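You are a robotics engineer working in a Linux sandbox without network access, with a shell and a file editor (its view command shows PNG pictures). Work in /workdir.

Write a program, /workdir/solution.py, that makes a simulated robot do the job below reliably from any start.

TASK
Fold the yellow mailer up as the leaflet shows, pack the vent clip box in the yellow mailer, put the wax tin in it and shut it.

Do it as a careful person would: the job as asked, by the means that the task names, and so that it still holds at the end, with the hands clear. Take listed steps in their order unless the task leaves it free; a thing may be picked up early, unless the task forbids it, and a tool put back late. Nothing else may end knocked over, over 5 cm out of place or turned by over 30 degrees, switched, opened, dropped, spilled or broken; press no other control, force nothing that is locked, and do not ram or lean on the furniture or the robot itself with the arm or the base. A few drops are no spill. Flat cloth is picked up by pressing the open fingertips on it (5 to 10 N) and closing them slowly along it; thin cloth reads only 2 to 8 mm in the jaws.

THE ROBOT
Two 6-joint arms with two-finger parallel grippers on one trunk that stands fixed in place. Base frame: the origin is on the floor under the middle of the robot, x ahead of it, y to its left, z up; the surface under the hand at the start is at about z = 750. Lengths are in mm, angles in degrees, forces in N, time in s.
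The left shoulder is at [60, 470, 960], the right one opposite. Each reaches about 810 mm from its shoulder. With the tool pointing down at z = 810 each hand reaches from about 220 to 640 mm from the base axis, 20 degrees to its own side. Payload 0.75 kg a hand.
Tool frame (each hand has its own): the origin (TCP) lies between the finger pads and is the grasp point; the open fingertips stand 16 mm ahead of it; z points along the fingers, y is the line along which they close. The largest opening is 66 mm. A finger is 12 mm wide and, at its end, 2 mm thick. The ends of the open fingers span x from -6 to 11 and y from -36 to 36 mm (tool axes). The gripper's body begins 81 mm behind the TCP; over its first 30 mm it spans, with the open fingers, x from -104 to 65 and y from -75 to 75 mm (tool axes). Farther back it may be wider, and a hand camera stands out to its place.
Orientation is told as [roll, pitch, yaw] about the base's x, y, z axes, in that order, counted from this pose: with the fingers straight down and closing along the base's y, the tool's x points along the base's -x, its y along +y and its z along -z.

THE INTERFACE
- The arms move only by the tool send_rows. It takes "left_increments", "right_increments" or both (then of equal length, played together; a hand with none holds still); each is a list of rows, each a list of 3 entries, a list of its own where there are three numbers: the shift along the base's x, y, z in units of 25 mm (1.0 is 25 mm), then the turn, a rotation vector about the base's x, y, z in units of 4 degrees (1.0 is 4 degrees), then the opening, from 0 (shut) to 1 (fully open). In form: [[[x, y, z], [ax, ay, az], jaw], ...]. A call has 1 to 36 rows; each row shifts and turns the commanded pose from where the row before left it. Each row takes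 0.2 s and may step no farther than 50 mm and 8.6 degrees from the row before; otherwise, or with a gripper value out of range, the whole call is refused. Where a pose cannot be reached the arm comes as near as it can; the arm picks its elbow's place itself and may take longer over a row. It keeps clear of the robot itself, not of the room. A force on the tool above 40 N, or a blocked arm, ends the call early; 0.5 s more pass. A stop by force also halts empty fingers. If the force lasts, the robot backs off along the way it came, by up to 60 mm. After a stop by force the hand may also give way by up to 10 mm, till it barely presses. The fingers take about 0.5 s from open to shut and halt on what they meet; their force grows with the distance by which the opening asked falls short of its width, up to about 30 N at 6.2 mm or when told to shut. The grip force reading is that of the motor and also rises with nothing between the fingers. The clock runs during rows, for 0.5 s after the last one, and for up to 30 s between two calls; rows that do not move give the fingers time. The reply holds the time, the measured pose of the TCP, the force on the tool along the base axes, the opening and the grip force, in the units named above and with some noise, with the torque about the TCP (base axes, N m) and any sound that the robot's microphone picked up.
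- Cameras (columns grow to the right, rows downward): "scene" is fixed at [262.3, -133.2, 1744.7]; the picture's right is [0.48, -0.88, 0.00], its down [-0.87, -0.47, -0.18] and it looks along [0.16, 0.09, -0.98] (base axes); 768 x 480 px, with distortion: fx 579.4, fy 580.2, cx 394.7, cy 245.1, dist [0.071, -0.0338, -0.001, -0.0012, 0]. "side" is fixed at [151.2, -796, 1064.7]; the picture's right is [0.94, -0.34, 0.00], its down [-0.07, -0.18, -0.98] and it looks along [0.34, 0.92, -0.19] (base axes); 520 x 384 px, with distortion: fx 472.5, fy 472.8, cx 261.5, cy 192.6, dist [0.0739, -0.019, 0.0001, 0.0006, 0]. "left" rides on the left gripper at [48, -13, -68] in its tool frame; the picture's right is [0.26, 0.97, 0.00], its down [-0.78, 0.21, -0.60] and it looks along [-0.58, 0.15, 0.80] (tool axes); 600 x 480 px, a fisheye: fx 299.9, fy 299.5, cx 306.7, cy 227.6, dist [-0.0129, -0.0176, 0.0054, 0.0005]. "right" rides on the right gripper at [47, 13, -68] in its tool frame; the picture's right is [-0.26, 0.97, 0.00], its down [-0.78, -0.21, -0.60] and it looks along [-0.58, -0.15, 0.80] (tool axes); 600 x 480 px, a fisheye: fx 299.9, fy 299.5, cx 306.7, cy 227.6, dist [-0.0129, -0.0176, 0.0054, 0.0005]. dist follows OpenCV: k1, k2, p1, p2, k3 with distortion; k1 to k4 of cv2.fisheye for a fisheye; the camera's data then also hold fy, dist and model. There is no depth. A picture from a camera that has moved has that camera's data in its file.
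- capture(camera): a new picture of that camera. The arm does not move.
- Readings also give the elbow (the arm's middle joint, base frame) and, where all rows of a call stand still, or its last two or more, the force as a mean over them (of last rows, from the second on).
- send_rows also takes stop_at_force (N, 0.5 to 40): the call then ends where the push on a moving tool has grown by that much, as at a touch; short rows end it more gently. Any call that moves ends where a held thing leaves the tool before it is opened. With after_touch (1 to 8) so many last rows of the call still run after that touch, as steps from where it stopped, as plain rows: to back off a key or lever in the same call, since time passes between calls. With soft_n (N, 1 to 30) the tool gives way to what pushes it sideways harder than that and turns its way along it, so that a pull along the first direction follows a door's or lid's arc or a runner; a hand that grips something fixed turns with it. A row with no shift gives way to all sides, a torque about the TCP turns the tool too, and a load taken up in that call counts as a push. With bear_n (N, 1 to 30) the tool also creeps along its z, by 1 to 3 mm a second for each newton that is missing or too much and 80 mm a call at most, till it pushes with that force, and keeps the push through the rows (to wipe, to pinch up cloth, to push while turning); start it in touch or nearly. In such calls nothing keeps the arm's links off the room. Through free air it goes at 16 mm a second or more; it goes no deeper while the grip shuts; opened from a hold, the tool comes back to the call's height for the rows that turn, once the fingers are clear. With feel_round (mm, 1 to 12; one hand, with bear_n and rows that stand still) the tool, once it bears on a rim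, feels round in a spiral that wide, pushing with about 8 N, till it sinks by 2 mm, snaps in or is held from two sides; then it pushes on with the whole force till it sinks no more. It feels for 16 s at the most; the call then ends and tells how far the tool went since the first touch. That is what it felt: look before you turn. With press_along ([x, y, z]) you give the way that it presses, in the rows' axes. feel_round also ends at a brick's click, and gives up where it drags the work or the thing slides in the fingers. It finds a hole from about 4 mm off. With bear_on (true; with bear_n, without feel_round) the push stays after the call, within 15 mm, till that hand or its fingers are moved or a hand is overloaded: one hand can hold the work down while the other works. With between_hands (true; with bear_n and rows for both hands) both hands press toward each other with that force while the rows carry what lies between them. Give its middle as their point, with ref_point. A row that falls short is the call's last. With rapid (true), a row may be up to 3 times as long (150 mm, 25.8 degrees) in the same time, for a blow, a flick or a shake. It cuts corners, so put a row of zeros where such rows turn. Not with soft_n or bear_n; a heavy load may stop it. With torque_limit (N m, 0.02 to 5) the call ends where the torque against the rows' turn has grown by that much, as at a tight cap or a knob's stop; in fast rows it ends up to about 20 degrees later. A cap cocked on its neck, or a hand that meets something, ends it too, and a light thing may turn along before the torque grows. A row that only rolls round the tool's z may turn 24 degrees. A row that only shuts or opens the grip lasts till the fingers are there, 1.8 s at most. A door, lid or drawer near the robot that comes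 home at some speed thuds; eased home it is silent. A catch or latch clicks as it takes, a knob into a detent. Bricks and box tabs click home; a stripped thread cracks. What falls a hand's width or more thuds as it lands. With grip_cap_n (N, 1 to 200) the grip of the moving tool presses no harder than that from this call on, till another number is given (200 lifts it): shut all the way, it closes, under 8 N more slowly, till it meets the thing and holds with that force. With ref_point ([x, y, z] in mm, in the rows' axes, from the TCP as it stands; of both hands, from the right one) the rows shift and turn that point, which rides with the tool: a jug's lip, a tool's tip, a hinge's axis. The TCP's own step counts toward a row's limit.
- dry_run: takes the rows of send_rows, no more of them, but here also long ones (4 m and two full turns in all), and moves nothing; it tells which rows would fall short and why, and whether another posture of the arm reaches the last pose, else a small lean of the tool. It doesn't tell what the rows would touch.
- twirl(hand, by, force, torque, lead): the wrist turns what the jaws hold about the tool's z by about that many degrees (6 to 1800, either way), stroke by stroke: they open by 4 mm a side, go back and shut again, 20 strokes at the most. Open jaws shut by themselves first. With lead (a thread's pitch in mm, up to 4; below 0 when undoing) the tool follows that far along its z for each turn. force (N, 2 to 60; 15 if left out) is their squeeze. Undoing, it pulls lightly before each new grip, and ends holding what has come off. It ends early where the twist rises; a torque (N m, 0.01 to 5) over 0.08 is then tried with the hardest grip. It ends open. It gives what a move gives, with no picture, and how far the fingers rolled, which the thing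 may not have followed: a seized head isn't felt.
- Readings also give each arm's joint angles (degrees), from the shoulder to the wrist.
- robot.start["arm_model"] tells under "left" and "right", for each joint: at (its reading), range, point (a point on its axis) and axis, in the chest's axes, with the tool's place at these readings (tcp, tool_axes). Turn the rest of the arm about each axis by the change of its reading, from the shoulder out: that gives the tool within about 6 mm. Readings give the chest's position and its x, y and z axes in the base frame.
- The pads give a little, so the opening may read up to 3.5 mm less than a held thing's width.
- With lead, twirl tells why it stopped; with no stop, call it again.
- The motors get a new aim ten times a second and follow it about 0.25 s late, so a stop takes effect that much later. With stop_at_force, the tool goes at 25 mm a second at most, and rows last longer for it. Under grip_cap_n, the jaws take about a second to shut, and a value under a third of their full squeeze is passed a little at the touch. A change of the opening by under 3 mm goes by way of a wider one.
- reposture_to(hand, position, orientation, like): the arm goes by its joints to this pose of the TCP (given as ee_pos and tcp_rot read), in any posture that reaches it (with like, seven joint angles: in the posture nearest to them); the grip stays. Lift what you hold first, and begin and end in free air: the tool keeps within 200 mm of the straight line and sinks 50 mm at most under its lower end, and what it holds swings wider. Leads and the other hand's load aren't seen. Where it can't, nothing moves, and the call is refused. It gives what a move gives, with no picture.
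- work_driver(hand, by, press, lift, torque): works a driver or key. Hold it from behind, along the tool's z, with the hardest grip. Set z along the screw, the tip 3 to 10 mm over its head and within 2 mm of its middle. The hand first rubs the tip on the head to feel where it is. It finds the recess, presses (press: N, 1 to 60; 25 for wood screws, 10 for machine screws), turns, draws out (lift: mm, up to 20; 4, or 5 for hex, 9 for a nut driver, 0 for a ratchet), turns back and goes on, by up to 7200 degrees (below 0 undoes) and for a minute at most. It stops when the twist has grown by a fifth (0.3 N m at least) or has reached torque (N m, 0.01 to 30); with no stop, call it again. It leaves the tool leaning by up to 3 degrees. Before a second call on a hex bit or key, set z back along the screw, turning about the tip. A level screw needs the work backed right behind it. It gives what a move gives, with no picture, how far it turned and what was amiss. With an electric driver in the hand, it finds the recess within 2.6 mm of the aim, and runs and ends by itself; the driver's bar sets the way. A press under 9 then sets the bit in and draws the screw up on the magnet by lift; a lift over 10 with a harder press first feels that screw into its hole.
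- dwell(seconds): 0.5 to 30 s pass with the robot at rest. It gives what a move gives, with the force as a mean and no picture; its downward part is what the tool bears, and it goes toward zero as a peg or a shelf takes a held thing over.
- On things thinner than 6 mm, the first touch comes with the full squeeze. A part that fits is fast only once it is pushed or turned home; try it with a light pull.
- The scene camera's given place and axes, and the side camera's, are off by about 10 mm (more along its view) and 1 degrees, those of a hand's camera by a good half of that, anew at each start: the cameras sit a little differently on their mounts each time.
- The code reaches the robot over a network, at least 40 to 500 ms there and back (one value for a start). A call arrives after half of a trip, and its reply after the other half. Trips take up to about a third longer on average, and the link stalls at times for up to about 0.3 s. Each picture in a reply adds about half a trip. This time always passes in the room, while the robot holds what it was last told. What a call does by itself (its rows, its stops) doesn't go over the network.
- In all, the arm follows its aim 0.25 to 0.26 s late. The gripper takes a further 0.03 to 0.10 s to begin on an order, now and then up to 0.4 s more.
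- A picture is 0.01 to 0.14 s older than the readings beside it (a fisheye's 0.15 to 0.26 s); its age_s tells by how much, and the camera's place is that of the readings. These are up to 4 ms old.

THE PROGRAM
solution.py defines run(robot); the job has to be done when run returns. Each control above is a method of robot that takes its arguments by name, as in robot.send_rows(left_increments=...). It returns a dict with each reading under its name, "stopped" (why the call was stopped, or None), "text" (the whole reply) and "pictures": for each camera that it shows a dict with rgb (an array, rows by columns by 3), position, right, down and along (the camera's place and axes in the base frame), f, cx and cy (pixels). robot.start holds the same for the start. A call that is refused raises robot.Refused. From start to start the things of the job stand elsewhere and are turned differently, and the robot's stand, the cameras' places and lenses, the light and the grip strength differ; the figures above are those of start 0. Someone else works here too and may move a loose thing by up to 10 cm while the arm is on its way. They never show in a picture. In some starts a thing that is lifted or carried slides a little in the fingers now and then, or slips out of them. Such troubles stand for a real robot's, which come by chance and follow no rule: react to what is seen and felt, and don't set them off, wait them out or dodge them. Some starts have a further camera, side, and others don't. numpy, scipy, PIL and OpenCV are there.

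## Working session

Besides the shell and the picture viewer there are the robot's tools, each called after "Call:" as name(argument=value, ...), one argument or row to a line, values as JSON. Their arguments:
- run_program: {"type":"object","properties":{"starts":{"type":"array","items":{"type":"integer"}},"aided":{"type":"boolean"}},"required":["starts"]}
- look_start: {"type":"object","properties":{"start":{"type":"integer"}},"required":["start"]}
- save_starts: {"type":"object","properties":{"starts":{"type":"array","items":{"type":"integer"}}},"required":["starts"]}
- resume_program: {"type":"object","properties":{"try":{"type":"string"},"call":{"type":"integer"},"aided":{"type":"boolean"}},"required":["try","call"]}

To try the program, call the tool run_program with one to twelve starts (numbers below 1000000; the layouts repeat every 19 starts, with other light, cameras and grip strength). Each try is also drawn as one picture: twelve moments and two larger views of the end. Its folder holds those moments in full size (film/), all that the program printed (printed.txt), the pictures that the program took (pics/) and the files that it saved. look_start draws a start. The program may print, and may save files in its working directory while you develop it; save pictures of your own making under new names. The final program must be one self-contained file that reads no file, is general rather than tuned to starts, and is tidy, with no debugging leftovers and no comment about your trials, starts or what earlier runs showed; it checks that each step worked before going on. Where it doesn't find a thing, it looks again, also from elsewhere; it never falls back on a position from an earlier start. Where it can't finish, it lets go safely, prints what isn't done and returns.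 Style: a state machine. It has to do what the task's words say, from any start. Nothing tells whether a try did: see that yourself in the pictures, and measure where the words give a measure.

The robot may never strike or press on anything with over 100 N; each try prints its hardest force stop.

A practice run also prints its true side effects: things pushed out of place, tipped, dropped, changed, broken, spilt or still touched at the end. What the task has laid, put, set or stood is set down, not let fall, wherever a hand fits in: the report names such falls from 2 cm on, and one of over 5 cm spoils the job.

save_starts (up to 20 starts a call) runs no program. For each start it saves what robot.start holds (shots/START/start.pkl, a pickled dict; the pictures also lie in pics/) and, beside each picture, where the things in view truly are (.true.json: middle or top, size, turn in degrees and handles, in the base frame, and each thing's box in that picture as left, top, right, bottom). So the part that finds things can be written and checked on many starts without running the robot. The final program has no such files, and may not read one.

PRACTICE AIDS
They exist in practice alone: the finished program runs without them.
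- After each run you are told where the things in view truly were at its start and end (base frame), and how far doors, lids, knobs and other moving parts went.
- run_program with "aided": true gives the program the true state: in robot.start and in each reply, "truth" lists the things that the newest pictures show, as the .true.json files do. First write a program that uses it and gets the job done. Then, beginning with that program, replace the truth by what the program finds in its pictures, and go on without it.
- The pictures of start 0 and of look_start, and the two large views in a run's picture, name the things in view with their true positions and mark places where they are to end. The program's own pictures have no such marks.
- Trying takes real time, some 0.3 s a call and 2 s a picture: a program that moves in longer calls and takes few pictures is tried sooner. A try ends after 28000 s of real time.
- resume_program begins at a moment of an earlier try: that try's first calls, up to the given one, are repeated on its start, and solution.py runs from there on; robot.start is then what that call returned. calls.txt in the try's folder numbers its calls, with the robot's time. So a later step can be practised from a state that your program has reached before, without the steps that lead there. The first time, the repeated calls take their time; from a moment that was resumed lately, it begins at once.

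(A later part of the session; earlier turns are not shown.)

View /workdir/pics/a.png

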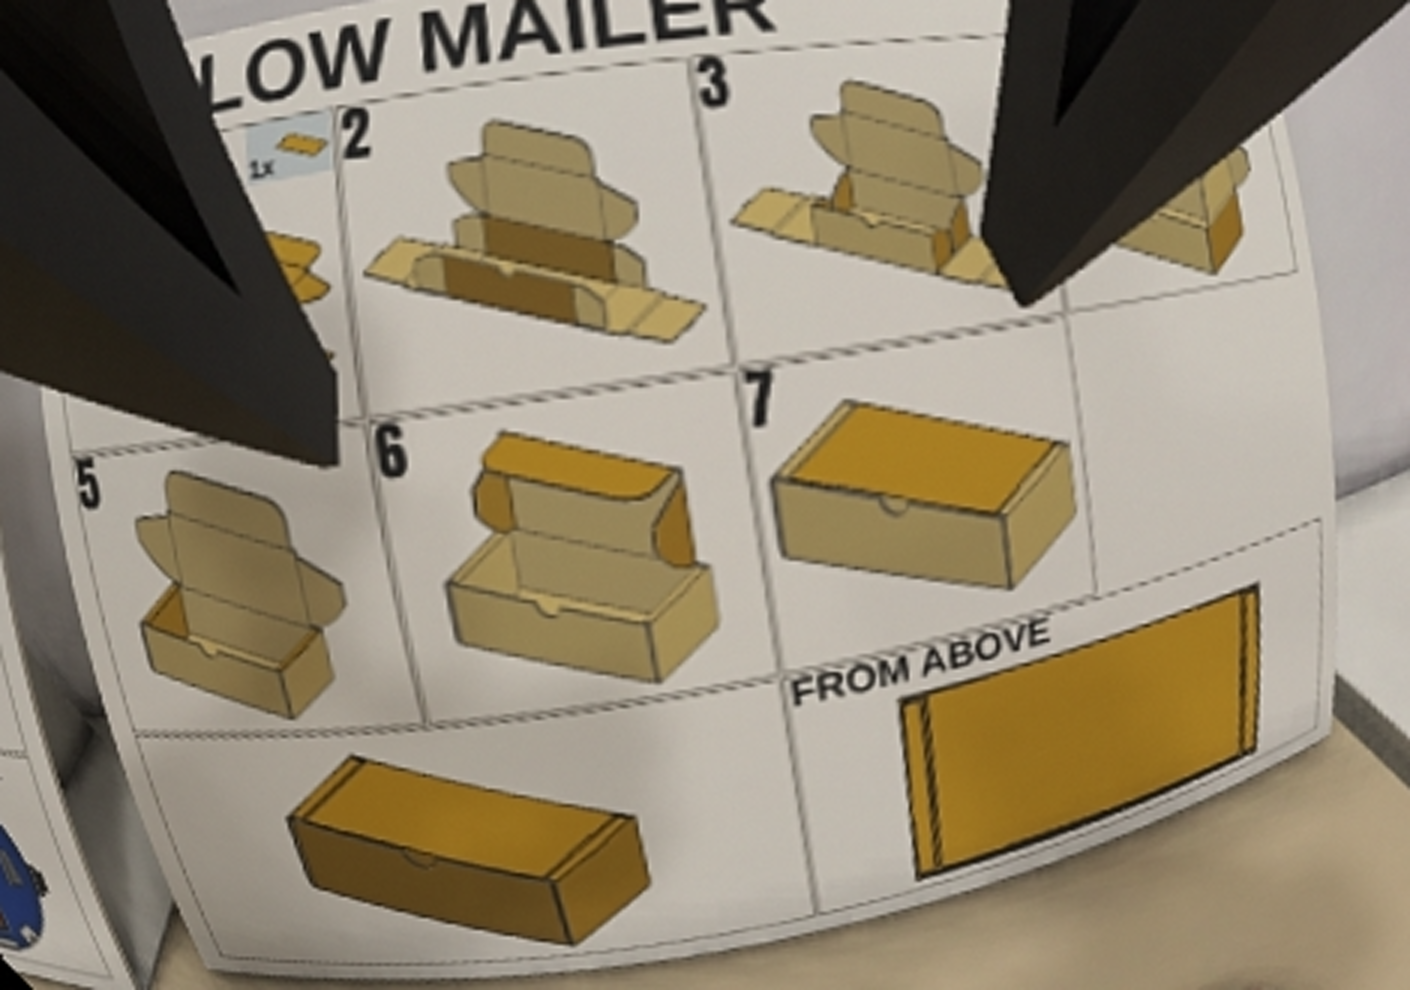

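```bash
cd /workdir; python3 -c "import mujoco" 2>&1; which gcc g++ cc; cat > src/geo.py <<'E'
import math

import cv2
import numpy as np
from scipy.optimize import least_squares
from scipy.spatial.transform import Rotation as Rot

HANDS = ('left', 'right')
SIDE = {'left': 1.0, 'right': -1.0}
X, Y, Z = np.eye(3)
DOWN = np.diag([-1.0, 1.0, -1.0])
TIP = 16.0


def unit(v):
    v = np.asarray(v, float)
    return v / np.linalg.norm(v)


def turn(axis, degrees):
    """Rotation matrix about a unit axis."""
    return cv2.Rodrigues(np.asarray(axis, float) * math.radians(degrees))[0]


def from_rotvec(degrees):
    return cv2.Rodrigues(np.radians(np.asarray(degrees, float)))[0]


def to_rotvec(matrix):
    return Rot.from_matrix(matrix).as_rotvec(degrees=True)


def pose(rotation=None, position=(0, 0, 0)):
    t = np.eye(4)
    if rotation is not None:
        t[:3, :3] = rotation
    t[:3, 3] = position
    return t


def inverse(t):
    return pose(t[:3, :3].T, -t[:3, :3].T @ t[:3, 3])


def apply(t, points):
    return np.asarray(points, float) @ t[:3, :3].T + t[:3, 3]


def about(point, axis, degrees):
    """The motion that turns about the line through point along axis."""
    r = turn(axis, degrees)
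    point = np.asarray(point, float)
    return pose(r, point - r @ point)


def from_rpy(rpy):
    return Rot.from_euler('xyz', rpy, degrees=True).as_matrix() @ DOWN


def to_rpy(rotation):
    return Rot.from_matrix(rotation @ DOWN).as_euler('xyz', degrees=True)


def reading_pose(reply, hand):
    return pose(from_rpy(reply[hand + '_tcp_rot']), reply[hand + '_ee_pos'])


class Lens:
    """Maps between rays in a camera's frame (right, down, along) and pixels."""

    def __init__(self, picture):
        self.f = np.array([picture['f'], picture.get('fy', picture['f'])], float)
        self.c = np.array([picture['cx'], picture['cy']], float)
        self.fisheye = picture.get('model') == 'fisheye'
        self.dist = np.array(picture.get('dist', np.zeros(5)), float)

    def project(self, points):
        p = np.asarray(points, float)
        k = self.dist
        if self.fisheye:
            r = np.maximum(np.hypot(p[..., 0], p[..., 1]), 1e-9)
            th = np.arctan2(r, p[..., 2])
            t2 = np.minimum(th * th, 2.4)
            scale = th * (1 + t2 * (k[0] + t2 * (k[1] + t2 * (k[2] + t2 * k[3])))) / r
            return p[..., :2] * scale[..., None] * self.f + self.c
        z = np.maximum(p[..., 2], 1e-3)
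        x, y = p[..., 0] / z, p[..., 1] / z
        r2 = np.minimum(x * x + y * y, 1.5)
        g = 1 + r2 * (k[0] + r2 * (k[1] + r2 * k[4]))
        xd = x * g + 2 * k[2] * x * y + k[3] * (r2 + 2 * x * x)
        yd = y * g + k[2] * (r2 + 2 * y * y) + 2 * k[3] * x * y
        return np.stack([xd, yd], -1) * self.f + self.c

    def rays(self, pixels):
        d = (np.asarray(pixels, float) - self.c) / self.f
        k = self.dist
        if self.fisheye:
            rd = np.maximum(np.linalg.norm(d, axis=-1), 1e-9)
            th = rd.copy()
            for _ in range(8):
                t2 = th * th
                th = rd / (1 + t2 * (k[0] + t2 * (k[1] + t2 * (k[2] + t2 * k[3]))))
            return np.concatenate([d * (np.sin(th) / rd)[..., None], np.cos(th)[..., None]], -1)
        p = np.concatenate([d, np.ones(d.shape[:-1] + (1,))], -1)
        for _ in range(8):
            p[..., :2] += d - (self.project(p) - self.c) / self.f
        return p / np.linalg.norm(p, axis=-1, keepdims=True)


def camera_pose(picture):
    axes = np.array([picture['right'], picture['down'], picture['along']], float).T
    u, _, vt = np.linalg.svd(axes)
    return pose(u @ vt, picture['position'])
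E
cat > src/kin.py <<'E'


def arm_frames(hand, q):
    """Points and axes of the six joints, and the tool's pose, at joint angles q (degrees)."""
    s = SIDE[hand]
    axes = [-s * Z, Y, Y, Z, Y, Z]
    links = [(60, s * 470, 960), (0, 0, 0), (60, 0, 300), (0, 0, 300), (0, 0, 0), (0, 0, 0)]
    axes[3], axes[5] = -s * Z, -s * Z
    t = np.eye(4)
    points, directions = [], []
    for link, axis, angle in zip(links, axes, q):
        t = t @ pose(turn(axis, angle), link)
        points.append(t[:3, 3])
        directions.append(t[:3, :3] @ axis)
    return np.array(points), np.array(directions), t @ pose(None, (0, 0, 199.7))
E
cat > t1.py <<'E'
exec(open('src/geo.py').read());exec(open('src/kin.py').read())
import pickle
np.set_printoptions(precision=2,suppress=True,linewidth=160)
for s in range(0,19,3):
    st=pickle.load(open(f'shots/{s}/start.pkl','rb'))
    for h in HANDS:
        q=np.delete(st['arm_model'][h]['at'],2)
        P,A,T=arm_frames(h,q)
        M=reading_pose(st,h)
        print(s,h,q,T[:3,3]-M[:3,3],to_rotvec(T[:3,:3]@M[:3,:3].T),np.abs(A-np.delete(st['arm_model'][h]['axis'],2,0)).max(1), st['chest position'],st['arm_model'][h]['point'][1])
        print('   cam',(inverse(M)@camera_pose(st['pictures'][h]))[:3].ravel())
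E
python3 t1.py
```

```text
0 left [60.49 16.21 66.06  0.03 98.75 60.34] [ 0.42 -0.29  0.01] [-0.03  0.03 -0.05] [0. 0. 0. 0. 0. 0.] [-0.0, -0.1, 960.0] [60.0, 470.0, 0.0]
   cam [  0.26  -0.78  -0.58  46.67   0.97   0.21   0.15 -12.01   0.    -0.6    0.8  -68.19]
0 right [60.24 13.1  70.39  0.18 97.39 59.93] [-0.05  0.26 -0.37] [0.03 0.1  0.03] [0. 0. 0. 0. 0. 0.] [-0.0, -0.1, 960.0] [60.0, -470.0, 0.0]
   cam [ -0.26  -0.78  -0.58  47.33   0.97  -0.21  -0.15  12.51   0.    -0.6    0.8  -68.25]
3 left [-41.94   2.19  96.19  -0.07  83.27 -41.88] [ 0.26  0.34 -0.05] [-0.05  0.07 -0.06] [0. 0. 0. 0. 0. 0.] [0.1, 0.0, 960.1] [60.0, 470.0, 0.0]
   cam [  0.26  -0.78  -0.58  46.77   0.97   0.21   0.15 -12.32   0.    -0.6    0.8  -68.43]
3 right [50.87 10.44 82.63 -0.02 87.81 50.61] [0.62 0.3  0.12] [0.01 0.04 0.06] [0. 0. 0. 0. 0. 0.] [0.1, 0.0, 960.1] [60.0, -470.0, 0.0]
   cam [ -0.26  -0.78  -0.58  46.55   0.97  -0.2   -0.15  12.72   0.    -0.6    0.8  -68.86]
6 left [61.13 20.26 65.12  0.07 95.64 60.88] [ 0.28 -0.53 -0.34] [-0.04  0.06 -0.05] [0. 0. 0. 0. 0. 0.] [0.0, 0.0, 959.9] [60.0, 470.0, 0.0]
   cam [  0.26  -0.78  -0.58  46.75   0.97   0.21   0.15 -12.39   0.    -0.6    0.8  -68.1 ]
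6 right [39.12  1.27 84.02  0.   95.5  38.93] [0.12 0.05 0.05] [ 0.    0.01 -0.01] [0. 0. 0. 0. 0. 0.] [0.0, 0.0, 959.9] [60.0, -470.0, 0.0]
   cam [ -0.26  -0.78  -0.58  47.28   0.97  -0.21  -0.15  12.36  -0.    -0.6    0.8  -68.62]
9 left [60.36 14.56 70.45  0.12 95.91 60.17] [ 0.37 -0.3  -0.1 ] [0.04 0.06 0.  ] [0. 0. 0. 0. 0. 0.] [-0.1, -0.0, 960.0] [60.0, 470.0, 0.0]
   cam [  0.26  -0.78  -0.58  47.85   0.97   0.21   0.15 -12.33   0.    -0.6    0.8  -68.14]
9 right [43.44 18.45 80.69 -0.02 81.88 43.06] [ 0.29  0.28 -0.03] [-0.01  0.03  0.08] [0. 0. 0. 0. 0. 0.] [-0.1, -0.0, 960.0] [60.0, -470.0, 0.0]
   cam [ -0.25  -0.78  -0.58  47.97   0.97  -0.2   -0.15  12.71   0.    -0.6    0.8  -68.48]
12 left [28.58  4.14 89.61 -0.06 87.05 28.42] [ 0.2  -0.08 -0.02] [ 0.03  0.08 -0.06] [0. 0. 0. 0. 0. 0.] [-0.0, 0.0, 960.1] [60.0, 470.0, 0.0]
   cam [  0.26  -0.78  -0.58  47.29   0.97   0.21   0.15 -13.3    0.    -0.6    0.8  -68.5 ]
12 right [52.37 18.37 68.62  0.   93.98 52.05] [ 0.04  0.46 -0.12] [0.03 0.1  0.02] [0. 0. 0. 0. 0. 0.] [-0.0, 0.0, 960.1] [60.0, -470.0, 0.0]
   cam [ -0.26  -0.78  -0.58  47.63   0.97  -0.21  -0.15  11.99   0.    -0.6    0.8  -68.46]
15 left [20.77 -3.43 95.64  0.   88.51 20.61] [ 0.47 -0.39  0.2 ] [ 0.05  0.07 -0.06] [0. 0. 0. 0. 0. 0.] [0.0, -0.1, 960.0] [60.0, 470.0, 0.0]
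   cam [  0.26  -0.78  -0.58  47.79   0.97   0.2    0.15 -13.64   0.    -0.6    0.8  -68.35]
15 right [55.33 32.54 54.25  0.15 94.07 55.01] [ 0.12  0.09 -0.15] [-0.02  0.02  0.03] [0. 0. 0. 0. 0. 0.] [0.0, -0.1, 960.0] [60.0, -470.0, 0.0]
   cam [ -0.26  -0.77  -0.58  47.95   0.97  -0.21  -0.15  12.13   0.    -0.6    0.8  -68.63]
18 left [60.48 15.98 68.84  0.01 96.13 60.3 ] [ 0.07 -0.39  0.  ] [ 0.02  0.08 -0.08] [0. 0. 0. 0. 0. 0.] [-0.0, -0.1, 959.8] [60.0, 470.0, 0.0]
   cam [  0.26  -0.78  -0.58  46.96   0.97   0.2    0.15 -11.73  -0.    -0.6    0.8  -68.54]
18 right [24.52 10.65 87.31  0.06 82.99 24.31] [ 0.31  0.1  -0.07] [-0.04  0.09  0.1 ] [0. 0. 0. 0. 0. 0.] [-0.0, -0.1, 959.8] [60.0, -470.0, 0.0]
   cam [ -0.26  -0.78  -0.58  47.24   0.97  -0.2   -0.15  12.92   0.    -0.6    0.8  -68.82]which: no gcc in (/usr/local/sbin:/usr/local/bin:/usr/sbin:/usr/bin:/sbin:/bin)
which: no g++ in (/usr/local/sbin:/usr/local/bin:/usr/sbin:/usr/bin:/sbin:/bin)
which: no cc in (/usr/local/sbin:/usr/local/bin:/usr/sbin:/usr/bin:/sbin:/bin)
```

```bash
cd /workdir; python3 - <<'E'
import importlib
for m in ['mujoco','matplotlib','numba','torch','sklearn','skimage','trimesh']:
    try: print(m, importlib.import_module(m).__version__)
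    except Exception as e: print(m,'no',e)
E
python3 --version
```

```text
mujoco 3.10.0
matplotlib no No module named 'matplotlib'
numba no No module named 'numba'
torch no No module named 'torch'
sklearn no No module named 'sklearn'
skimage no No module named 'skimage'
trimesh no No module named 'trimesh'
Python 3.13.15
```

```bash
cd /workdir; cat > exp1.py <<'E'

import pickle
np.set_printoptions(precision=1,suppress=True,linewidth=160)
LOG=[]
def run(robot):
    st=robot.start
    S={'r':st}
    def rows_to(T0,T1,jaw,step=30,ang=6,hold=2):
        d=T1[:3,3]-T0[:3,3]; rv=to_rotvec(T1[:3,:3]@T0[:3,:3].T)
        n=int(max(1,np.ceil(np.linalg.norm(d)/step),np.ceil(np.linalg.norm(rv)/ang)))
        return [[list(d/n/25),list(rv/n/4),jaw]]*n+[[[0,0,0],[0,0,0],jaw]]*hold
    def go(h,p,rpy,jaw=1.0,**k):
        T=pose(from_rpy(rpy),p)
        r=robot.send_rows(**{h+'_increments':rows_to(reading_pose(S['r'],h),T,jaw,**k)})
        S['r']=r
        print(h,p,rpy,'->',r[h+'_ee_pos'],r[h+'_tcp_rot'],r[h+'_ft_force'],r['stopped'],[k for k in r if 'reach' in k])
        return r
    def raw(h,d,n=1,jaw=1.0):
        r=robot.send_rows(**{h+'_increments':[[list(np.array(d)/25),[0,0,0],jaw]]*n})
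        S['r']=r
        print('  raw',h,d,n,'->',r['time'],r[h+'_ee_pos'],r[h+'_tcp_rot'],r[h+'_ft_force'])
    def pic(c):
        r=robot.capture(camera=c); LOG.append((c,{k:v for k,v in S['r'].items() if k!='pictures'},r['pictures'][c],r.get('taken')))
    go('left',[300,350,1000],[0,0,0])
    go('right',[380,-100,900],[0,0,0])
    for i in range(4): raw('right',[0,0,0])
    for i in range(5): raw('right',[0,0,2])
    for i in range(5): raw('right',[0,0,-2])
    for i in range(5): raw('right',[0,2,0])
    for i in range(5): raw('right',[0,-2,0])
    for i in range(5): raw('right',[2,0,0])
    for i in range(5): raw('right',[-2,0,0])
    for i in range(3): raw('right',[0,0,-10],3)
    for i in range(3): raw('right',[0,0,10],3)
    for h,s in(('right',-1),('left',1)):
        for p,rpy in [([380,s*100,900],[0,0,0]),([400,s*40,880],[0,0,0]),([400,s*40,880],[0,0,s*-40]),([380,s*60,850],[-s*30,0,0]),([380,s*60,850],[-s*30,0,-s*90]),([380,s*120,800],[-s*50,0,-s*90]),([380,s*40,820],[0,0,-s*90]),([330,s*40,850],[0,-20,-s*45]),([330,s*0,850],[0,0,0]),([380,s*100,900],[0,0,0])]:
            go(h,p,rpy); pic(h)
        go(h,[300,s*350,1000],[0,0,0])
    pic('scene');pic('side')
    # look at the fingers
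    go('right',[380,-30,900],[0,0,0])
    for rpy in ([0,0,0],[0,0,45],[0,0,90]):
      for jaw in (1.0,0.0):
        go('right',[380,-30,900],rpy,jaw=jaw,hold=4)
        go('left',[380,190,900],[-50,0,-90]); pic('left'); pic('right')
    pic('side')
    pickle.dump(LOG,open('log.pkl','wb'))
E
cat src/geo.py src/kin.py exp1.py > solution.py
```

```text
(no output)
```

Call:
run_program(
  starts=[14,13],
)

```text
start 14: the program ran to its end; ended at 164 s after 112 calls; force stops 0; side effects: none; picture: runs/003_start14/film.png
truly, at the start (base frame, mm): yellow mailer middle [370.0, 50.0, 751.0], turned -90.0 degrees; vent clip box middle [470.0, 282.0, 758.0], turned 16.0 degrees; yellow mailer inside top [374.0, 50.0, 753.0], turned -90.0 degrees; wax tin middle [354.0, -222.0, 758.0], turned -72.0 degrees; yellow mailer left inner wall middle [370.0, 238.0, 751.0], turned to -0.0 degrees (shut 90.0, open 0.0); yellow mailer left wall top middle [370.0, 206.0, 751.0], turned to -0.0 degrees (shut 90.0, open 0.0); yellow mailer left outer wall middle [370.0, 173.0, 751.0], turned to -0.0 degrees (shut 90.0, open 0.0); yellow mailer left front ear middle [296.0, 160.0, 751.0], turned to -0.0 degrees (shut 90.0, open 0.0); yellow mailer left back ear middle [445.0, 160.0, 751.0], turned to 0.0 degrees (shut 90.0, open 0.0); yellow mailer right front ear middle [296.0, -60.0, 751.0], turned to -0.0 degrees (shut 90.0, open 0.0); yellow mailer right outer wall middle [370.0, -73.0, 751.0], turned to -0.0 degrees (shut 90.0, open 0.0); yellow mailer right wall top middle [370.0, -106.0, 751.0], turned to -0.0 degrees (shut 90.0, open 0.0); pivot cap middle [315.0, 415.0, 756.0], turned -90.0 degrees; yellow mailer right inner wall middle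 [370.0, -138.0, 751.0], turned to -0.0 degrees (shut 90.0, open 0.0); yellow mailer front wall middle [294.0, 50.0, 751.0], turned to 0.0 degrees (shut 90.0, open 0.0); yellow mailer left lid wing middle [520.0, 153.0, 751.0], turned to 0.0 degrees (shut 90.0, open 0.0)
truly, at the end (base frame, mm): yellow mailer middle [371.0, 54.0, 752.0], turned -90.0 degrees; vent clip box middle [470.0, 282.0, 758.0], turned 16.0 degrees; yellow mailer inside top [375.0, 54.0, 753.0], turned -90.0 degrees; wax tin middle [354.0, -222.0, 758.0], turned -72.0 degrees; yellow mailer right outer wall middle [372.0, -69.0, 752.0], turned to -0.0 degrees (shut 90.0, open 0.0); yellow mailer left wall top middle [371.0, 210.0, 752.0], turned to -0.0 degrees (shut 90.0, open 0.0); yellow mailer left outer wall middle [371.0, 177.0, 752.0], turned to 0.0 degrees (shut 90.0, open 0.0); yellow mailer left inner wall middle [371.0, 242.0, 752.0], turned to -0.0 degrees (shut 90.0, open 0.0); yellow mailer right back ear middle [446.0, -56.0, 752.0], turned to 0.0 degrees (shut 90.0, open 0.0); yellow mailer right wall top middle [372.0, -102.0, 752.0], turned to -0.1 degrees (shut 90.0, open 0.0); yellow mailer left back ear middle [445.0, 164.0, 752.0], turned to 0.0 degrees (shut 90.0, open 0.0); yellow mailer right front ear middle [297.0, -56.0, 752.0], turned to -0.0 degrees (shut 90.0, open 0.0); yellow mailer left front ear middle [297.0, 164.0, 752.0], turned to -0.0 degrees (shut 90.0, open 0.0); yellow mailer back wall middle [447.0, 54.0, 752.0], turned to 0.0 degrees (shut 90.0, open 0.0); yellow mailer right inner wall middle [372.0, -134.0, 751.0], turned to 0.1 degrees (shut 90.0, open 0.0); yellow mailer front wall middle [296.0, 54.0, 752.0], turned to -0.0 degrees (shut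 90.0, open 0.0)
truly, parts that move: yellow mailer left inner wall turns from 90 (shut) to 0 (open) degrees: -0 at the start, -0 to -0 on the way, -0 at the end; yellow mailer left wall top turns from 90 (shut) to 0 (open) degrees: -0 at the start, -0 to -0 on the way, -0 at the end; yellow mailer left outer wall turns from 90 (shut) to 0 (open) degrees: -0 at the start, -0 to -0 on the way, 0 at the end; yellow mailer left front ear turns from 90 (shut) to 0 (open) degrees: -0 at the start, -0 to -0 on the way, -0 at the end; yellow mailer left back ear turns from 90 (shut) to 0 (open) degrees: 0 at the start, 0 to 0 on the way, 0 at the end; yellow mailer right front ear turns from 90 (shut) to 0 (open) degrees: -0 at the start, -0 to -0 on the way, -0 at the end; yellow mailer right outer wall turns from 90 (shut) to 0 (open) degrees: -0 at the start, -0 to -0 on the way, -0 at the end; yellow mailer right wall top turns from 90 (shut) to 0 (open) degrees: -0 at the start, -0.1 to -0 on the way, -0.1 at the end
] [0.7, -0.3, 0.1] [5.9, 3.7, 1.1] None []
left [380, 100, 900] [0, 0, 0] -> [378.5, 104.6, 899.6] [0.1, 0.0, -0.1] [-7.3, 9.1, -0.7] None []
left [400, 40, 880] [0, 0, 0] -> [398.3, 39.2, 877.8] [0.1, 0.0, 0.0] [-10.4, 12.9, -1.1] None []
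left [400, 40, 880] [0, 0, -40] -> [399.8, 39.1, 879.0] [-0.5, 0.1, -39.9] [-7.1, 7.2, -0.6] None []
left [380, 60, 850] [-30, 0, 0] -> [379.5, 59.5, 840.2] [-28.6, 0.7, 0.0] [8.7, -8.5, -3.5] None []
left [380, 60, 850] [-30, 0, -90] -> [382.1, 59.9, 860.2] [-32.2, -0.8, -88.9] [-1.4, 1.0, 0.6] None []
left [380, 120, 800] [-50, 0, -90] -> [382.1, 120.5, 803.9] [-49.3, -0.4, -90.0] [1.5, -1.5, 1.5] None []
left [380, 40, 820] [0, 0, -90] -> [374.9, 43.1, 803.1] [-1.9, 1.9, -90.8] [9.8, -14.2, -3.2] None []
left [330, 40, 850] [0, -20, -45] -> [332.2, 37.7, 853.4] [2.1, -19.7, -44.8] [5.3, -11.4, -3.7] None []
left [330, 0, 850] [0, 0, 0] -> [329.0, -0.2, 859.8] [0.5, -2.0, -0.3] [-7.0, 12.4, 0.1] None []
left [380, 100, 900] [0, 0, 0] -> [383.3, 97.6, 889.5] [0.8, 0.9, 0.7] [9.9, -11.3, -1.1] None []
left [300, 350, 1000] [0, 0, 0] -> [301.2, 349.3, 1014.2] [-0.9, -0.4, -0.1] [6.5, -4.4, 4.0] None []
right [380, -30, 900] [0, 0, 0] -> [376.0, -35.0, 893.1] [-0.2, -0.2, -0.2] [-8.1, -12.8, -2.0] None []
right [380, -30, 900] [0, 0, 0] -> [380.1, -29.2, 900.8] [-0.3, -0.1, -0.2] [-8.6, -12.9, -1.9] None []
left [380, 190, 900] [-50, 0, -90] -> [376.8, 192.0, 897.9] [-51.4, 0.4, -89.1] [-12.9, 7.2, 0.3] None []
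right [380, -30, 900] [0, 0, 0] -> [380.7, -27.6, 899.3] [0.0, -0.1, 0.2] [4.4, 6.5, 2.8] None []
left [380, 190, 900] [-50, 0, -90] -> [379.6, 190.3, 899.7] [-50.3, 0.0, -89.9] [-10.7, 6.0, 1.1] None []
right [380, -30, 900] [0, 0, 45] -> [377.3, -31.7, 895.4] [0.8, 1.3, 45.0] [3.2, 5.1, -0.1] None []
left [380, 190, 900] [-50, 0, -90] -> [381.3, 189.5, 901.1] [-49.9, -0.3, -89.9] [-12.8, 7.1, 0.5] None []
right [380, -30, 900] [0, 0, 45] -> [380.9, -30.8, 895.9] [0.2, 0.4, 45.1] [6.0, 5.7, -2.0] None []
left [380, 190, 900] [-50, 0, -90] -> [381.4, 189.6, 900.9] [-49.8, 0.0, -90.1] [2.5, -0.7, 1.5] None []
right [380, -30, 900] [0, 0, 90] -> [379.2, -29.7, 899.4] [1.5, -0.5, 90.0] [-1.8, -2.6, -3.6] None []
left [380, 190, 900] [-50, 0, -90] -> [380.5, 190.0, 899.8] [-50.0, 0.1, -90.2] [6.2, -4.2, 1.2] None []
right [380, -30, 900] [0, 0, 90] -> [382.7, -30.3, 898.5] [0.1, -0.2, 90.0] [9.7, 12.4, 0.9] None []
left [380, 190, 900] [-50, 0, -90] -> [378.6, 190.6, 897.5] [-50.4, 0.4, -90.1] [8.8, -4.9, -0.9] None []

start 13: the program ran to its end; ended at 144 s after 112 calls; force stops 0; side effects: none; picture: runs/003_start13/film.png
truly, at the start (base frame, mm): yellow mailer middle [400.0, 25.0, 751.0], turned -91.0 degrees; vent clip box middle [561.0, 213.0, 758.0], turned -38.0 degrees; yellow mailer inside top [404.0, 25.0, 753.0], turned -91.0 degrees; wax tin middle [479.0, -226.0, 758.0], turned 122.0 degrees; yellow mailer left inner wall middle [404.0, 213.0, 751.0], turned to -0.0 degrees (shut 90.0, open 0.0); yellow mailer left wall top middle [403.0, 181.0, 751.0], turned to -0.0 degrees (shut 90.0, open 0.0); yellow mailer left outer wall middle [402.0, 148.0, 751.0], turned to -0.0 degrees (shut 90.0, open 0.0); yellow mailer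 left front ear middle [328.0, 137.0, 751.0], turned to -0.0 degrees (shut 90.0, open 0.0); yellow mailer left back ear middle [476.0, 133.0, 751.0], turned to 0.0 degrees (shut 90.0, open 0.0); yellow mailer right front ear middle [323.0, -83.0, 751.0], turned to -0.0 degrees (shut 90.0, open 0.0); yellow mailer right inner wall middle [395.0, -163.0, 751.0], turned to -0.0 degrees (shut 90.0, open 0.0); yellow mailer right wall top middle [396.0, -131.0, 751.0], turned to -0.0 degrees (shut 90.0, open 0.0); yellow mailer right outer wall middle [397.0, -98.0, 751.0], turned to -0.0 degrees (shut 90.0, open 0.0); yellow mailer front wall middle [324.0, 27.0, 751.0], turned to 0.0 degrees (shut 90.0, open 0.0); yellow mailer left lid wing middle [552.0, 125.0, 751.0], turned to 0.0 degrees (shut 90.0, open 0.0); pivot cap middle [315.0, 415.0, 756.0], turned -90.0 degrees
truly, at the end (base frame, mm): yellow mailer middle [400.0, 24.0, 752.0], turned -91.0 degrees; vent clip box middle [561.0, 213.0, 758.0], turned -38.0 degrees; yellow mailer inside top [404.0, 24.0, 753.0], turned -91.0 degrees; wax tin middle [479.0, -226.0, 758.0], turned 122.0 degrees; yellow mailer left wall top middle [404.0, 180.0, 752.0], turned to -0.0 degrees (shut 90.0, open 0.0); yellow mailer left inner wall middle [404.0, 212.0, 752.0], turned to -0.0 degrees (shut 90.0, open 0.0); yellow mailer left outer wall middle [403.0, 147.0, 752.0], turned to 0.0 degrees (shut 90.0, open 0.0); yellow mailer right outer wall middle [398.0, -99.0, 752.0], turned to -0.0 degrees (shut 90.0, open 0.0); yellow mailer left front ear middle [328.0, 135.0, 752.0], turned to 0.0 degrees (shut 90.0, open 0.0); yellow mailer right front ear middle [324.0, -85.0, 752.0], turned to 0.0 degrees (shut 90.0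, open 0.0); yellow mailer front wall middle [325.0, 25.0, 752.0], turned to 0.0 degrees (shut 90.0, open 0.0); yellow mailer right wall top middle [397.0, -132.0, 752.0], turned to 0.3 degrees (shut 90.0, open 0.0); yellow mailer right back ear middle [472.0, -88.0, 752.0], turned to -0.0 degrees (shut 90.0, open 0.0); yellow mailer back wall middle [476.0, 22.0, 752.0], turned to -0.0 degrees (shut 90.0, open 0.0); yellow mailer left back ear middle [477.0, 132.0, 752.0], turned to 0.0 degrees (shut 90.0, open 0.0); yellow mailer right inner wall middle [396.0, -164.0, 752.0], turned to -0.0 degrees (shut 90.0, open 0.0)
truly, parts that move: yellow mailer left inner wall turns from 90 (shut) to 0 (open) degrees: -0 at the start, -0 to -0 on the way, -0 at the end; yellow mailer left wall top turns from 90 (shut) to 0 (open) degrees: -0 at the start, -0 to -0 on the way, -0 at the end; yellow mailer left outer wall turns from 90 (shut) to 0 (open) degrees: -0 at the start, -0 to -0 on the way, 0 at the end; yellow mailer left front ear turns from 90 (shut) to 0 (open) degrees: -0 at the start, -0 to -0 on the way, 0 at the end; yellow mailer left back ear turns from 90 (shut) to 0 (open) degrees: 0 at the start, 0 to 0 on the way, 0 at the end; yellow mailer right front ear turns from 90 (shut) to 0 (open) degrees: -0 at the start, -0 to -0 on the way, 0 at the end; yellow mailer right inner wall turns from 90 (shut) to 0 (open) degrees: -0 at the start, -0 to -0 on the way, -0 at the end; yellow mailer right wall top turns from 90 (shut) to 0 (open) degrees: -0 at the start, -0 to 0.3 on the way, 0.3 at the end
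 [1.2, -0.5, -0.2] [6.1, 3.6, 0.3] None []
left [380, 100, 900] [0, 0, 0] -> [381.2, 103.1, 895.2] [0.1, 0.0, -0.1] [-7.0, 9.0, -1.9] None []
left [400, 40, 880] [0, 0, 0] -> [399.4, 38.9, 879.7] [0.3, 0.0, -0.1] [-7.2, 9.2, -1.2] None []
left [400, 40, 880] [0, 0, -40] -> [399.2, 39.0, 879.0] [-0.5, 0.3, -39.8] [-5.1, 6.6, -0.9] None []
left [380, 60, 850] [-30, 0, 0] -> [379.2, 61.9, 842.6] [-28.7, 0.4, 0.1] [7.7, -7.5, -3.1] None []
left [380, 60, 850] [-30, 0, -90] -> [384.3, 60.1, 860.4] [-32.6, -0.6, -89.3] [-14.3, 13.8, 0.7] None []
left [380, 120, 800] [-50, 0, -90] -> [380.8, 118.4, 804.6] [-48.7, -0.4, -89.7] [2.4, -0.8, 1.1] None []
left [380, 40, 820] [0, 0, -90] -> [375.2, 42.6, 803.2] [-2.0, 1.5, -90.8] [6.9, -11.0, -3.9] None []
left [330, 40, 850] [0, -20, -45] -> [332.5, 40.0, 853.1] [2.0, -19.3, -45.1] [6.6, -11.2, -2.6] None []
left [330, 0, 850] [0, 0, 0] -> [328.2, 0.1, 858.4] [0.7, -1.9, 0.1] [-6.3, 13.1, 0.4] None []
left [380, 100, 900] [0, 0, 0] -> [384.5, 101.3, 891.3] [0.3, 1.0, 0.3] [7.4, -7.7, -2.0] None []
left [300, 350, 1000] [0, 0, 0] -> [301.9, 343.7, 1013.0] [-1.1, -0.8, -0.1] [6.1, -3.8, 0.8] None []
right [380, -30, 900] [0, 0, 0] -> [378.2, -30.7, 896.3] [0.0, -0.2, 0.5] [-7.2, -11.0, -1.6] None []
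right [380, -30, 900] [0, 0, 0] -> [379.7, -29.6, 900.5] [0.0, -0.1, 0.4] [-7.9, -10.9, -0.9] None []
left [380, 190, 900] [-50, 0, -90] -> [377.4, 193.1, 899.7] [-50.8, 0.5, -89.1] [-12.0, 6.3, 1.2] None []
right [380, -30, 900] [0, 0, 0] -> [380.7, -29.8, 900.6] [0.0, -0.1, -0.2] [-5.2, -6.8, 0.0] None []
left [380, 190, 900] [-50, 0, -90] -> [381.1, 189.7, 899.8] [-50.5, 0.0, -89.7] [-12.8, 7.3, 0.7] None []
right [380, -30, 900] [0, 0, 45] -> [380.3, -28.9, 898.9] [0.3, 0.5, 44.6] [-1.9, -3.6, 0.8] None []
left [380, 190, 900] [-50, 0, -90] -> [381.2, 189.7, 897.9] [-50.2, 0.0, -90.0] [7.0, -4.7, 1.1] None []
right [380, -30, 900] [0, 0, 45] -> [380.2, -30.5, 892.9] [0.1, 0.6, 45.0] [5.7, 8.5, 0.4] None []
left [380, 190, 900] [-50, 0, -90] -> [378.9, 189.5, 895.9] [-50.4, 0.3, -90.2] [12.2, -6.6, -1.3] None []
right [380, -30, 900] [0, 0, 90] -> [379.2, -30.3, 898.7] [1.4, 0.1, 90.2] [-2.9, -4.4, -2.9] None []
left [380, 190, 900] [-50, 0, -90] -> [379.1, 189.5, 897.4] [-50.1, 0.2, -90.2] [14.0, -8.6, -2.2] None []
right [380, -30, 900] [0, 0, 90] -> [381.9, -31.8, 894.6] [0.5, 0.2, 89.7] [10.3, 14.7, -1.0] None []
left [380, 190, 900] [-50, 0, -90] -> [378.9, 190.6, 898.9] [-50.4, 0.2, -90.2] [-3.5, 1.3, -4.0] None []
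```

```bash
cd /workdir; ls runs runs/*14; cat runs/*14/printed.txt
```

```text
runs:
002_start0
003_start13
003_start14

runs/003_start14:
calls.txt
film
film.png
log.pkl
pics
printed.txt
solution.py
left [300, 350, 1000] [0, 0, 0] -> [302.0, 347.4, 1000.4] [0.2, 0.5, -0.1] [7.0, -4.2, 2.3] None []
right [380, -100, 900] [0, 0, 0] -> [379.2, -100.0, 905.8] [0.5, -0.2, -0.2] [0.4, 0.8, 3.3] None []
  raw right [0, 0, 0] 1 -> 5.9 [379.2, -100.1, 905.6] [0.5, -0.2, -0.2] [0.8, 1.4, 3.7]
  raw right [0, 0, 0] 1 -> 7.0 [379.1, -100.2, 905.3] [0.5, -0.2, -0.2] [-0.6, 0.3, 2.3]
  raw right [0, 0, 0] 1 -> 8.1 [378.7, -100.4, 905.2] [0.5, -0.2, -0.2] [0.3, 1.3, 2.6]
  raw right [0, 0, 0] 1 -> 9.2 [378.7, -100.5, 905.0] [0.4, -0.2, -0.2] [0.1, 0.6, 2.5]
  raw right [0, 0, 2] 1 -> 10.3 [378.6, -100.6, 904.7] [0.4, -0.1, -0.1] [1.6, 2.0, 2.0]
  raw right [0, 0, 2] 1 -> 11.3 [378.7, -100.8, 904.7] [0.3, -0.1, -0.1] [1.4, 1.5, 0.1]
  raw right [0, 0, 2] 1 -> 12.4 [377.7, -101.7, 904.5] [0.1, 0.2, -0.1] [-3.1, -2.5, -0.7]
  raw right [0, 0, 2] 1 -> 13.5 [377.4, -102.6, 904.4] [-0.1, 0.4, -0.1] [-3.1, -3.0, -2.4]
  raw right [0, 0, 2] 1 -> 14.6 [376.6, -103.3, 904.9] [-0.4, 0.6, -0.1] [-4.4, -5.8, -3.1]
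  raw right [0, 0, -2] 1 -> 15.7 [376.7, -103.2, 905.2] [-0.4, 0.6, -0.1] [-1.1, -2.7, -0.9]
  raw right [0, 0, -2] 1 -> 16.8 [377.2, -102.7, 905.4] [-0.2, 0.4, -0.1] [-1.8, -2.4, 0.4]
  raw right [0, 0, -2] 1 -> 17.8 [378.3, -101.3, 905.6] [0.2, 0.1, -0.1] [0.8, 0.6, 1.3]
  raw right [0, 0, -2] 1 -> 18.9 [378.7, -100.9, 904.8] [0.4, -0.1, -0.1] [3.0, 3.4, 1.5]
  raw right [0, 0, -2] 1 -> 20.0 [378.3, -101.3, 902.6] [0.4, -0.1, -0.1] [3.0, 3.8, 2.6]
  raw right [0, 2, 0] 1 -> 21.1 [378.1, -101.5, 901.3] [0.3, 0.0, -0.1] [-3.8, -6.4, 0.0]
  raw right [0, 2, 0] 1 -> 22.2 [377.6, -99.9, 899.9] [0.2, 0.1, -0.1] [-7.2, -9.7, -2.0]
  raw right [0, 2, 0] 1 -> 23.4 [378.0, -99.0, 899.3] [0.2, 0.1, -0.2] [-6.8, -9.3, -1.9]
  raw right [0, 2, 0] 1 -> 24.4 [377.9, -96.3, 899.7] [0.2, 0.1, -0.1] [-6.6, -9.6, -1.1]
  raw right [0, 2, 0] 1 -> 25.6 [378.1, -94.5, 899.2] [0.2, 0.1, -0.2] [-7.2, -9.0, -2.1]
  raw right [0, -2, 0] 1 -> 26.7 [378.2, -94.0, 899.5] [0.2, 0.1, -0.1] [-5.6, -7.2, -0.4]
  raw right [0, -2, 0] 1 -> 27.8 [378.2, -94.1, 899.4] [0.2, 0.1, 0.0] [4.2, 5.4, 1.2]
  raw right [0, -2, 0] 1 -> 28.8 [377.3, -97.1, 896.1] [-0.2, 0.5, -0.1] [5.8, 7.8, 1.3]
  raw right [0, -2, 0] 1 -> 29.9 [377.4, -98.8, 894.2] [-0.3, 0.6, -0.1] [6.7, 9.6, -0.5]
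  raw right [0, -2, 0] 1 -> 31.0 [377.4, -101.0, 892.6] [-0.5, 0.7, -0.1] [9.1, 10.0, -0.4]
  raw right [2, 0, 0] 1 -> 32.1 [377.8, -101.4, 892.7] [-0.5, 0.7, -0.1] [2.8, 3.6, -1.7]
  raw right [2, 0, 0] 1 -> 33.2 [380.1, -103.3, 892.7] [-0.5, 0.7, -0.1] [-0.5, 0.3, -2.6]
  raw right [2, 0, 0] 1 -> 34.3 [381.3, -104.4, 893.3] [-0.5, 0.8, -0.1] [-3.4, -3.7, -3.0]
  raw right [2, 0, 0] 1 -> 35.5 [384.0, -103.1, 896.7] [-0.2, 0.5, 0.0] [-6.5, -5.8, -2.0]
  raw right [2, 0, 0] 1 -> 36.5 [386.9, -103.1, 899.1] [0.1, 0.2, 0.0] [-7.2, -8.1, -2.1]
  raw right [-2, 0, 0] 1 -> 37.6 [387.0, -103.0, 899.3] [0.1, 0.2, -0.1] [-3.6, -4.4, -1.4]
  raw right [-2, 0, 0] 1 -> 38.7 [386.6, -102.6, 899.3] [0.1, 0.2, -0.1] [1.8, 2.0, 1.7]
  raw right [-2, 0, 0] 1 -> 39.8 [384.4, -103.2, 896.9] [-0.1, 0.4, -0.1] [6.9, 6.5, 0.2]
  raw right [-2, 0, 0] 1 -> 41.0 [382.6, -103.3, 894.8] [-0.3, 0.6, -0.1] [8.0, 8.2, 0.3]
  raw right [-2, 0, 0] 1 -> 42.1 [380.4, -103.3, 893.2] [-0.4, 0.7, -0.1] [8.8, 8.3, 0.0]
  raw right [0, 0, -10] 3 -> 43.7 [380.2, -102.8, 874.2] [0.7, -0.3, -0.1] [1.2, 1.2, 3.6]
  raw right [0, 0, -10] 3 -> 45.2 [380.3, -102.0, 845.0] [0.6, -0.2, -0.1] [2.0, 1.3, 1.9]
  raw right [0, 0, -10] 3 -> 46.7 [380.4, -101.8, 815.5] [0.6, -0.2, -0.2] [1.6, 2.5, 2.6]
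  raw right [0, 0, 10] 3 -> 48.1 [375.8, -107.1, 826.5] [-1.0, 1.2, -0.2] [-0.1, -1.3, -5.8]
  raw right [0, 0, 10] 3 -> 49.6 [375.5, -107.5, 856.5] [-1.0, 1.2, -0.2] [0.6, -0.3, -4.5]
  raw right [0, 0, 10] 3 -> 51.1 [377.2, -104.8, 887.4] [-1.0, 1.2, -0.2] [0.8, 0.1, -5.5]
right [380, -100, 900] [0, 0, 0] -> [380.1, -99.9, 899.6] [0.0, 0.2, -0.1] [-0.3, 0.6, -6.0] None []
right [400, -40, 880] [0, 0, 0] -> [401.0, -37.7, 890.1] [1.2, -1.2, 0.1] [-3.4, -5.1, 0.9] None []
right [400, -40, 880] [0, 0, 40] -> [398.9, -39.1, 884.5] [0.6, -0.1, 40.2] [-7.2, -9.3, -0.5] None []
right [380, -60, 850] [30, 0, 0] -> [380.4, -61.5, 839.0] [28.9, 0.6, -0.2] [8.1, 8.4, -4.9] None []
right [380, -60, 850] [30, 0, 90] -> [382.1, -59.3, 859.9] [32.3, -0.2, 89.3] [-13.9, -14.1, 0.0] None []
right [380, -120, 800] [50, 0, 90] -> [379.5, -117.4, 801.2] [49.8, -0.1, 90.0] [-15.1, -10.5, 3.3] None []
right [380, -40, 820] [0, 0, 90] -> [379.0, -45.8, 807.7] [1.0, 1.1, 91.1] [9.1, 13.1, -3.2] None []
right [330, -40, 850] [0, -20, 45] -> [333.6, -37.9, 852.8] [-1.9, -19.6, 45.2] [5.0, 10.3, -2.6] None []
right [330, 0, 850] [0, 0, 0] -> [326.5, 1.2, 857.8] [-0.9, -1.4, -0.1] [-6.1, -12.3, -0.8] None []
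right [380, -100, 900] [0, 0, 0] -> [381.8, -99.6, 890.8] [-0.4, 0.4, -0.3] [9.1, 10.3, -2.1] None []
right [300, -350, 1000] [0, 0, 0] -> [305.6, -345.2, 1014.3] [0.7, -0.3, 0.1] [5.9, 3.7, 1.1] None []
left [380, 100, 900] [0, 0, 0] -> [378.5, 104.6, 899.6] [0.1, 0.0, -0.1] [-7.3, 9.1, -0.7] None []
left [400, 40, 880] [0, 0, 0] -> [398.3, 39.2, 877.8] [0.1, 0.0, 0.0] [-10.4, 12.9, -1.1] None []
left [400, 40, 880] [0, 0, -40] -> [399.8, 39.1, 879.0] [-0.5, 0.1, -39.9] [-7.1, 7.2, -0.6] None []
left [380, 60, 850] [-30, 0, 0] -> [379.5, 59.5, 840.2] [-28.6, 0.7, 0.0] [8.7, -8.5, -3.5] None []
left [380, 60, 850] [-30, 0, -90] -> [382.1, 59.9, 860.2] [-32.2, -0.8, -88.9] [-1.4, 1.0, 0.6] None []
left [380, 120, 800] [-50, 0, -90] -> [382.1, 120.5, 803.9] [-49.3, -0.4, -90.0] [1.5, -1.5, 1.5] None []
left [380, 40, 820] [0, 0, -90] -> [374.9, 43.1, 803.1] [-1.9, 1.9, -90.8] [9.8, -14.2, -3.2] None []
left [330, 40, 850] [0, -20, -45] -> [332.2, 37.7, 853.4] [2.1, -19.7, -44.8] [5.3, -11.4, -3.7] None []
left [330, 0, 850] [0, 0, 0] -> [329.0, -0.2, 859.8] [0.5, -2.0, -0.3] [-7.0, 12.4, 0.1] None []
left [380, 100, 900] [0, 0, 0] -> [383.3, 97.6, 889.5] [0.8, 0.9, 0.7] [9.9, -11.3, -1.1] None []
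left [300, 350, 1000] [0, 0, 0] -> [301.2, 349.3, 1014.2] [-0.9, -0.4, -0.1] [6.5, -4.4, 4.0] None []
right [380, -30, 900] [0, 0, 0] -> [376.0, -35.0, 893.1] [-0.2, -0.2, -0.2] [-8.1, -12.8, -2.0] None []
right [380, -30, 900] [0, 0, 0] -> [380.1, -29.2, 900.8] [-0.3, -0.1, -0.2] [-8.6, -12.9, -1.9] None []
left [380, 190, 900] [-50, 0, -90] -> [376.8, 192.0, 897.9] [-51.4, 0.4, -89.1] [-12.9, 7.2, 0.3] None []
right [380, -30, 900] [0, 0, 0] -> [380.7, -27.6, 899.3] [0.0, -0.1, 0.2] [4.4, 6.5, 2.8] None []
left [380, 190, 900] [-50, 0, -90] -> [379.6, 190.3, 899.7] [-50.3, 0.0, -89.9] [-10.7, 6.0, 1.1] None []
right [380, -30, 900] [0, 0, 45] -> [377.3, -31.7, 895.4] [0.8, 1.3, 45.0] [3.2, 5.1, -0.1] None []
left [380, 190, 900] [-50, 0, -90] -> [381.3, 189.5, 901.1] [-49.9, -0.3, -89.9] [-12.8, 7.1, 0.5] None []
right [380, -30, 900] [0, 0, 45] -> [380.9, -30.8, 895.9] [0.2, 0.4, 45.1] [6.0, 5.7, -2.0] None []
left [380, 190, 900] [-50, 0, -90] -> [381.4, 189.6, 900.9] [-49.8, 0.0, -90.1] [2.5, -0.7, 1.5] None []
right [380, -30, 900] [0, 0, 90] -> [379.2, -29.7, 899.4] [1.5, -0.5, 90.0] [-1.8, -2.6, -3.6] None []
left [380, 190, 900] [-50, 0, -90] -> [380.5, 190.0, 899.8] [-50.0, 0.1, -90.2] [6.2, -4.2, 1.2] None []
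right [380, -30, 900] [0, 0, 90] -> [382.7, -30.3, 898.5] [0.1, -0.2, 90.0] [9.7, 12.4, 0.9] None []
left [380, 190, 900] [-50, 0, -90] -> [378.6, 190.6, 897.5] [-50.4, 0.4, -90.1] [8.8, -4.9, -0.9] None []
```

```bash
cd /workdir; cat > dev.py <<'E'
exec(open('/workdir/src/geo.py').read());exec(open('/workdir/src/kin.py').read())
import pickle,glob,json,sys,os
np.set_printoptions(precision=2,suppress=True,linewidth=170)
def sheet(ims,cols,path,scale=1,rgb=True):
    ims=[cv2.resize(i,None,fx=scale,fy=scale,interpolation=cv2.INTER_AREA if scale<1 else cv2.INTER_CUBIC) for i in ims]
    H=max(i.shape[0] for i in ims);W=max(i.shape[1] for i in ims)
    rows=(len(ims)+cols-1)//cols
    o=np.zeros((H*rows,W*cols,3),np.uint8)
    for k,i in enumerate(ims):
        if i.ndim==2: i=np.dstack([i]*3)
        o[k//cols*H:k//cols*H+i.shape[0],k%cols*W:k%cols*W+i.shape[1]]=i
    cv2.imwrite(path,o[...,::-1] if rgb else o)
def loadpic(base):
    p=json.load(open(base+'.json')); p['rgb']=cv2.imread(base+'.png')[...,::-1].copy(); return p
E
cat > t2.py <<'E'
exec(open('dev.py').read())
L=pickle.load(open('runs/003_start14/log.pkl','rb'))
print([ (i,l[0]) for i,l in enumerate(L)]); print(L[0][3])
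sheet([L[i][2]['rgb'] for i in (22,24,26,28,30,32)],3,'pics/a.png')
sheet([L[i][2]['rgb'] for i in range(10)]+[L[20][2]['rgb'][:,84:684],L[-1][2]['rgb']],4,'pics/b.png',0.75)
E
python3 t2.py
```

```text
[(0, 'right'), (1, 'right'), (2, 'right'), (3, 'right'), (4, 'right'), (5, 'right'), (6, 'right'), (7, 'right'), (8, 'right'), (9, 'right'), (10, 'left'), (11, 'left'), (12, 'left'), (13, 'left'), (14, 'left'), (15, 'left'), (16, 'left'), (17, 'left'), (18, 'left'), (19, 'left'), (20, 'scene'), (21, 'side'), (22, 'left'), (23, 'right'), (24, 'left'), (25, 'right'), (26, 'left'), (27, 'right'), (28, 'left'), (29, 'right'), (30, 'left'), (31, 'right'), (32, 'left'), (33, 'right'), (34, 'side')]
```

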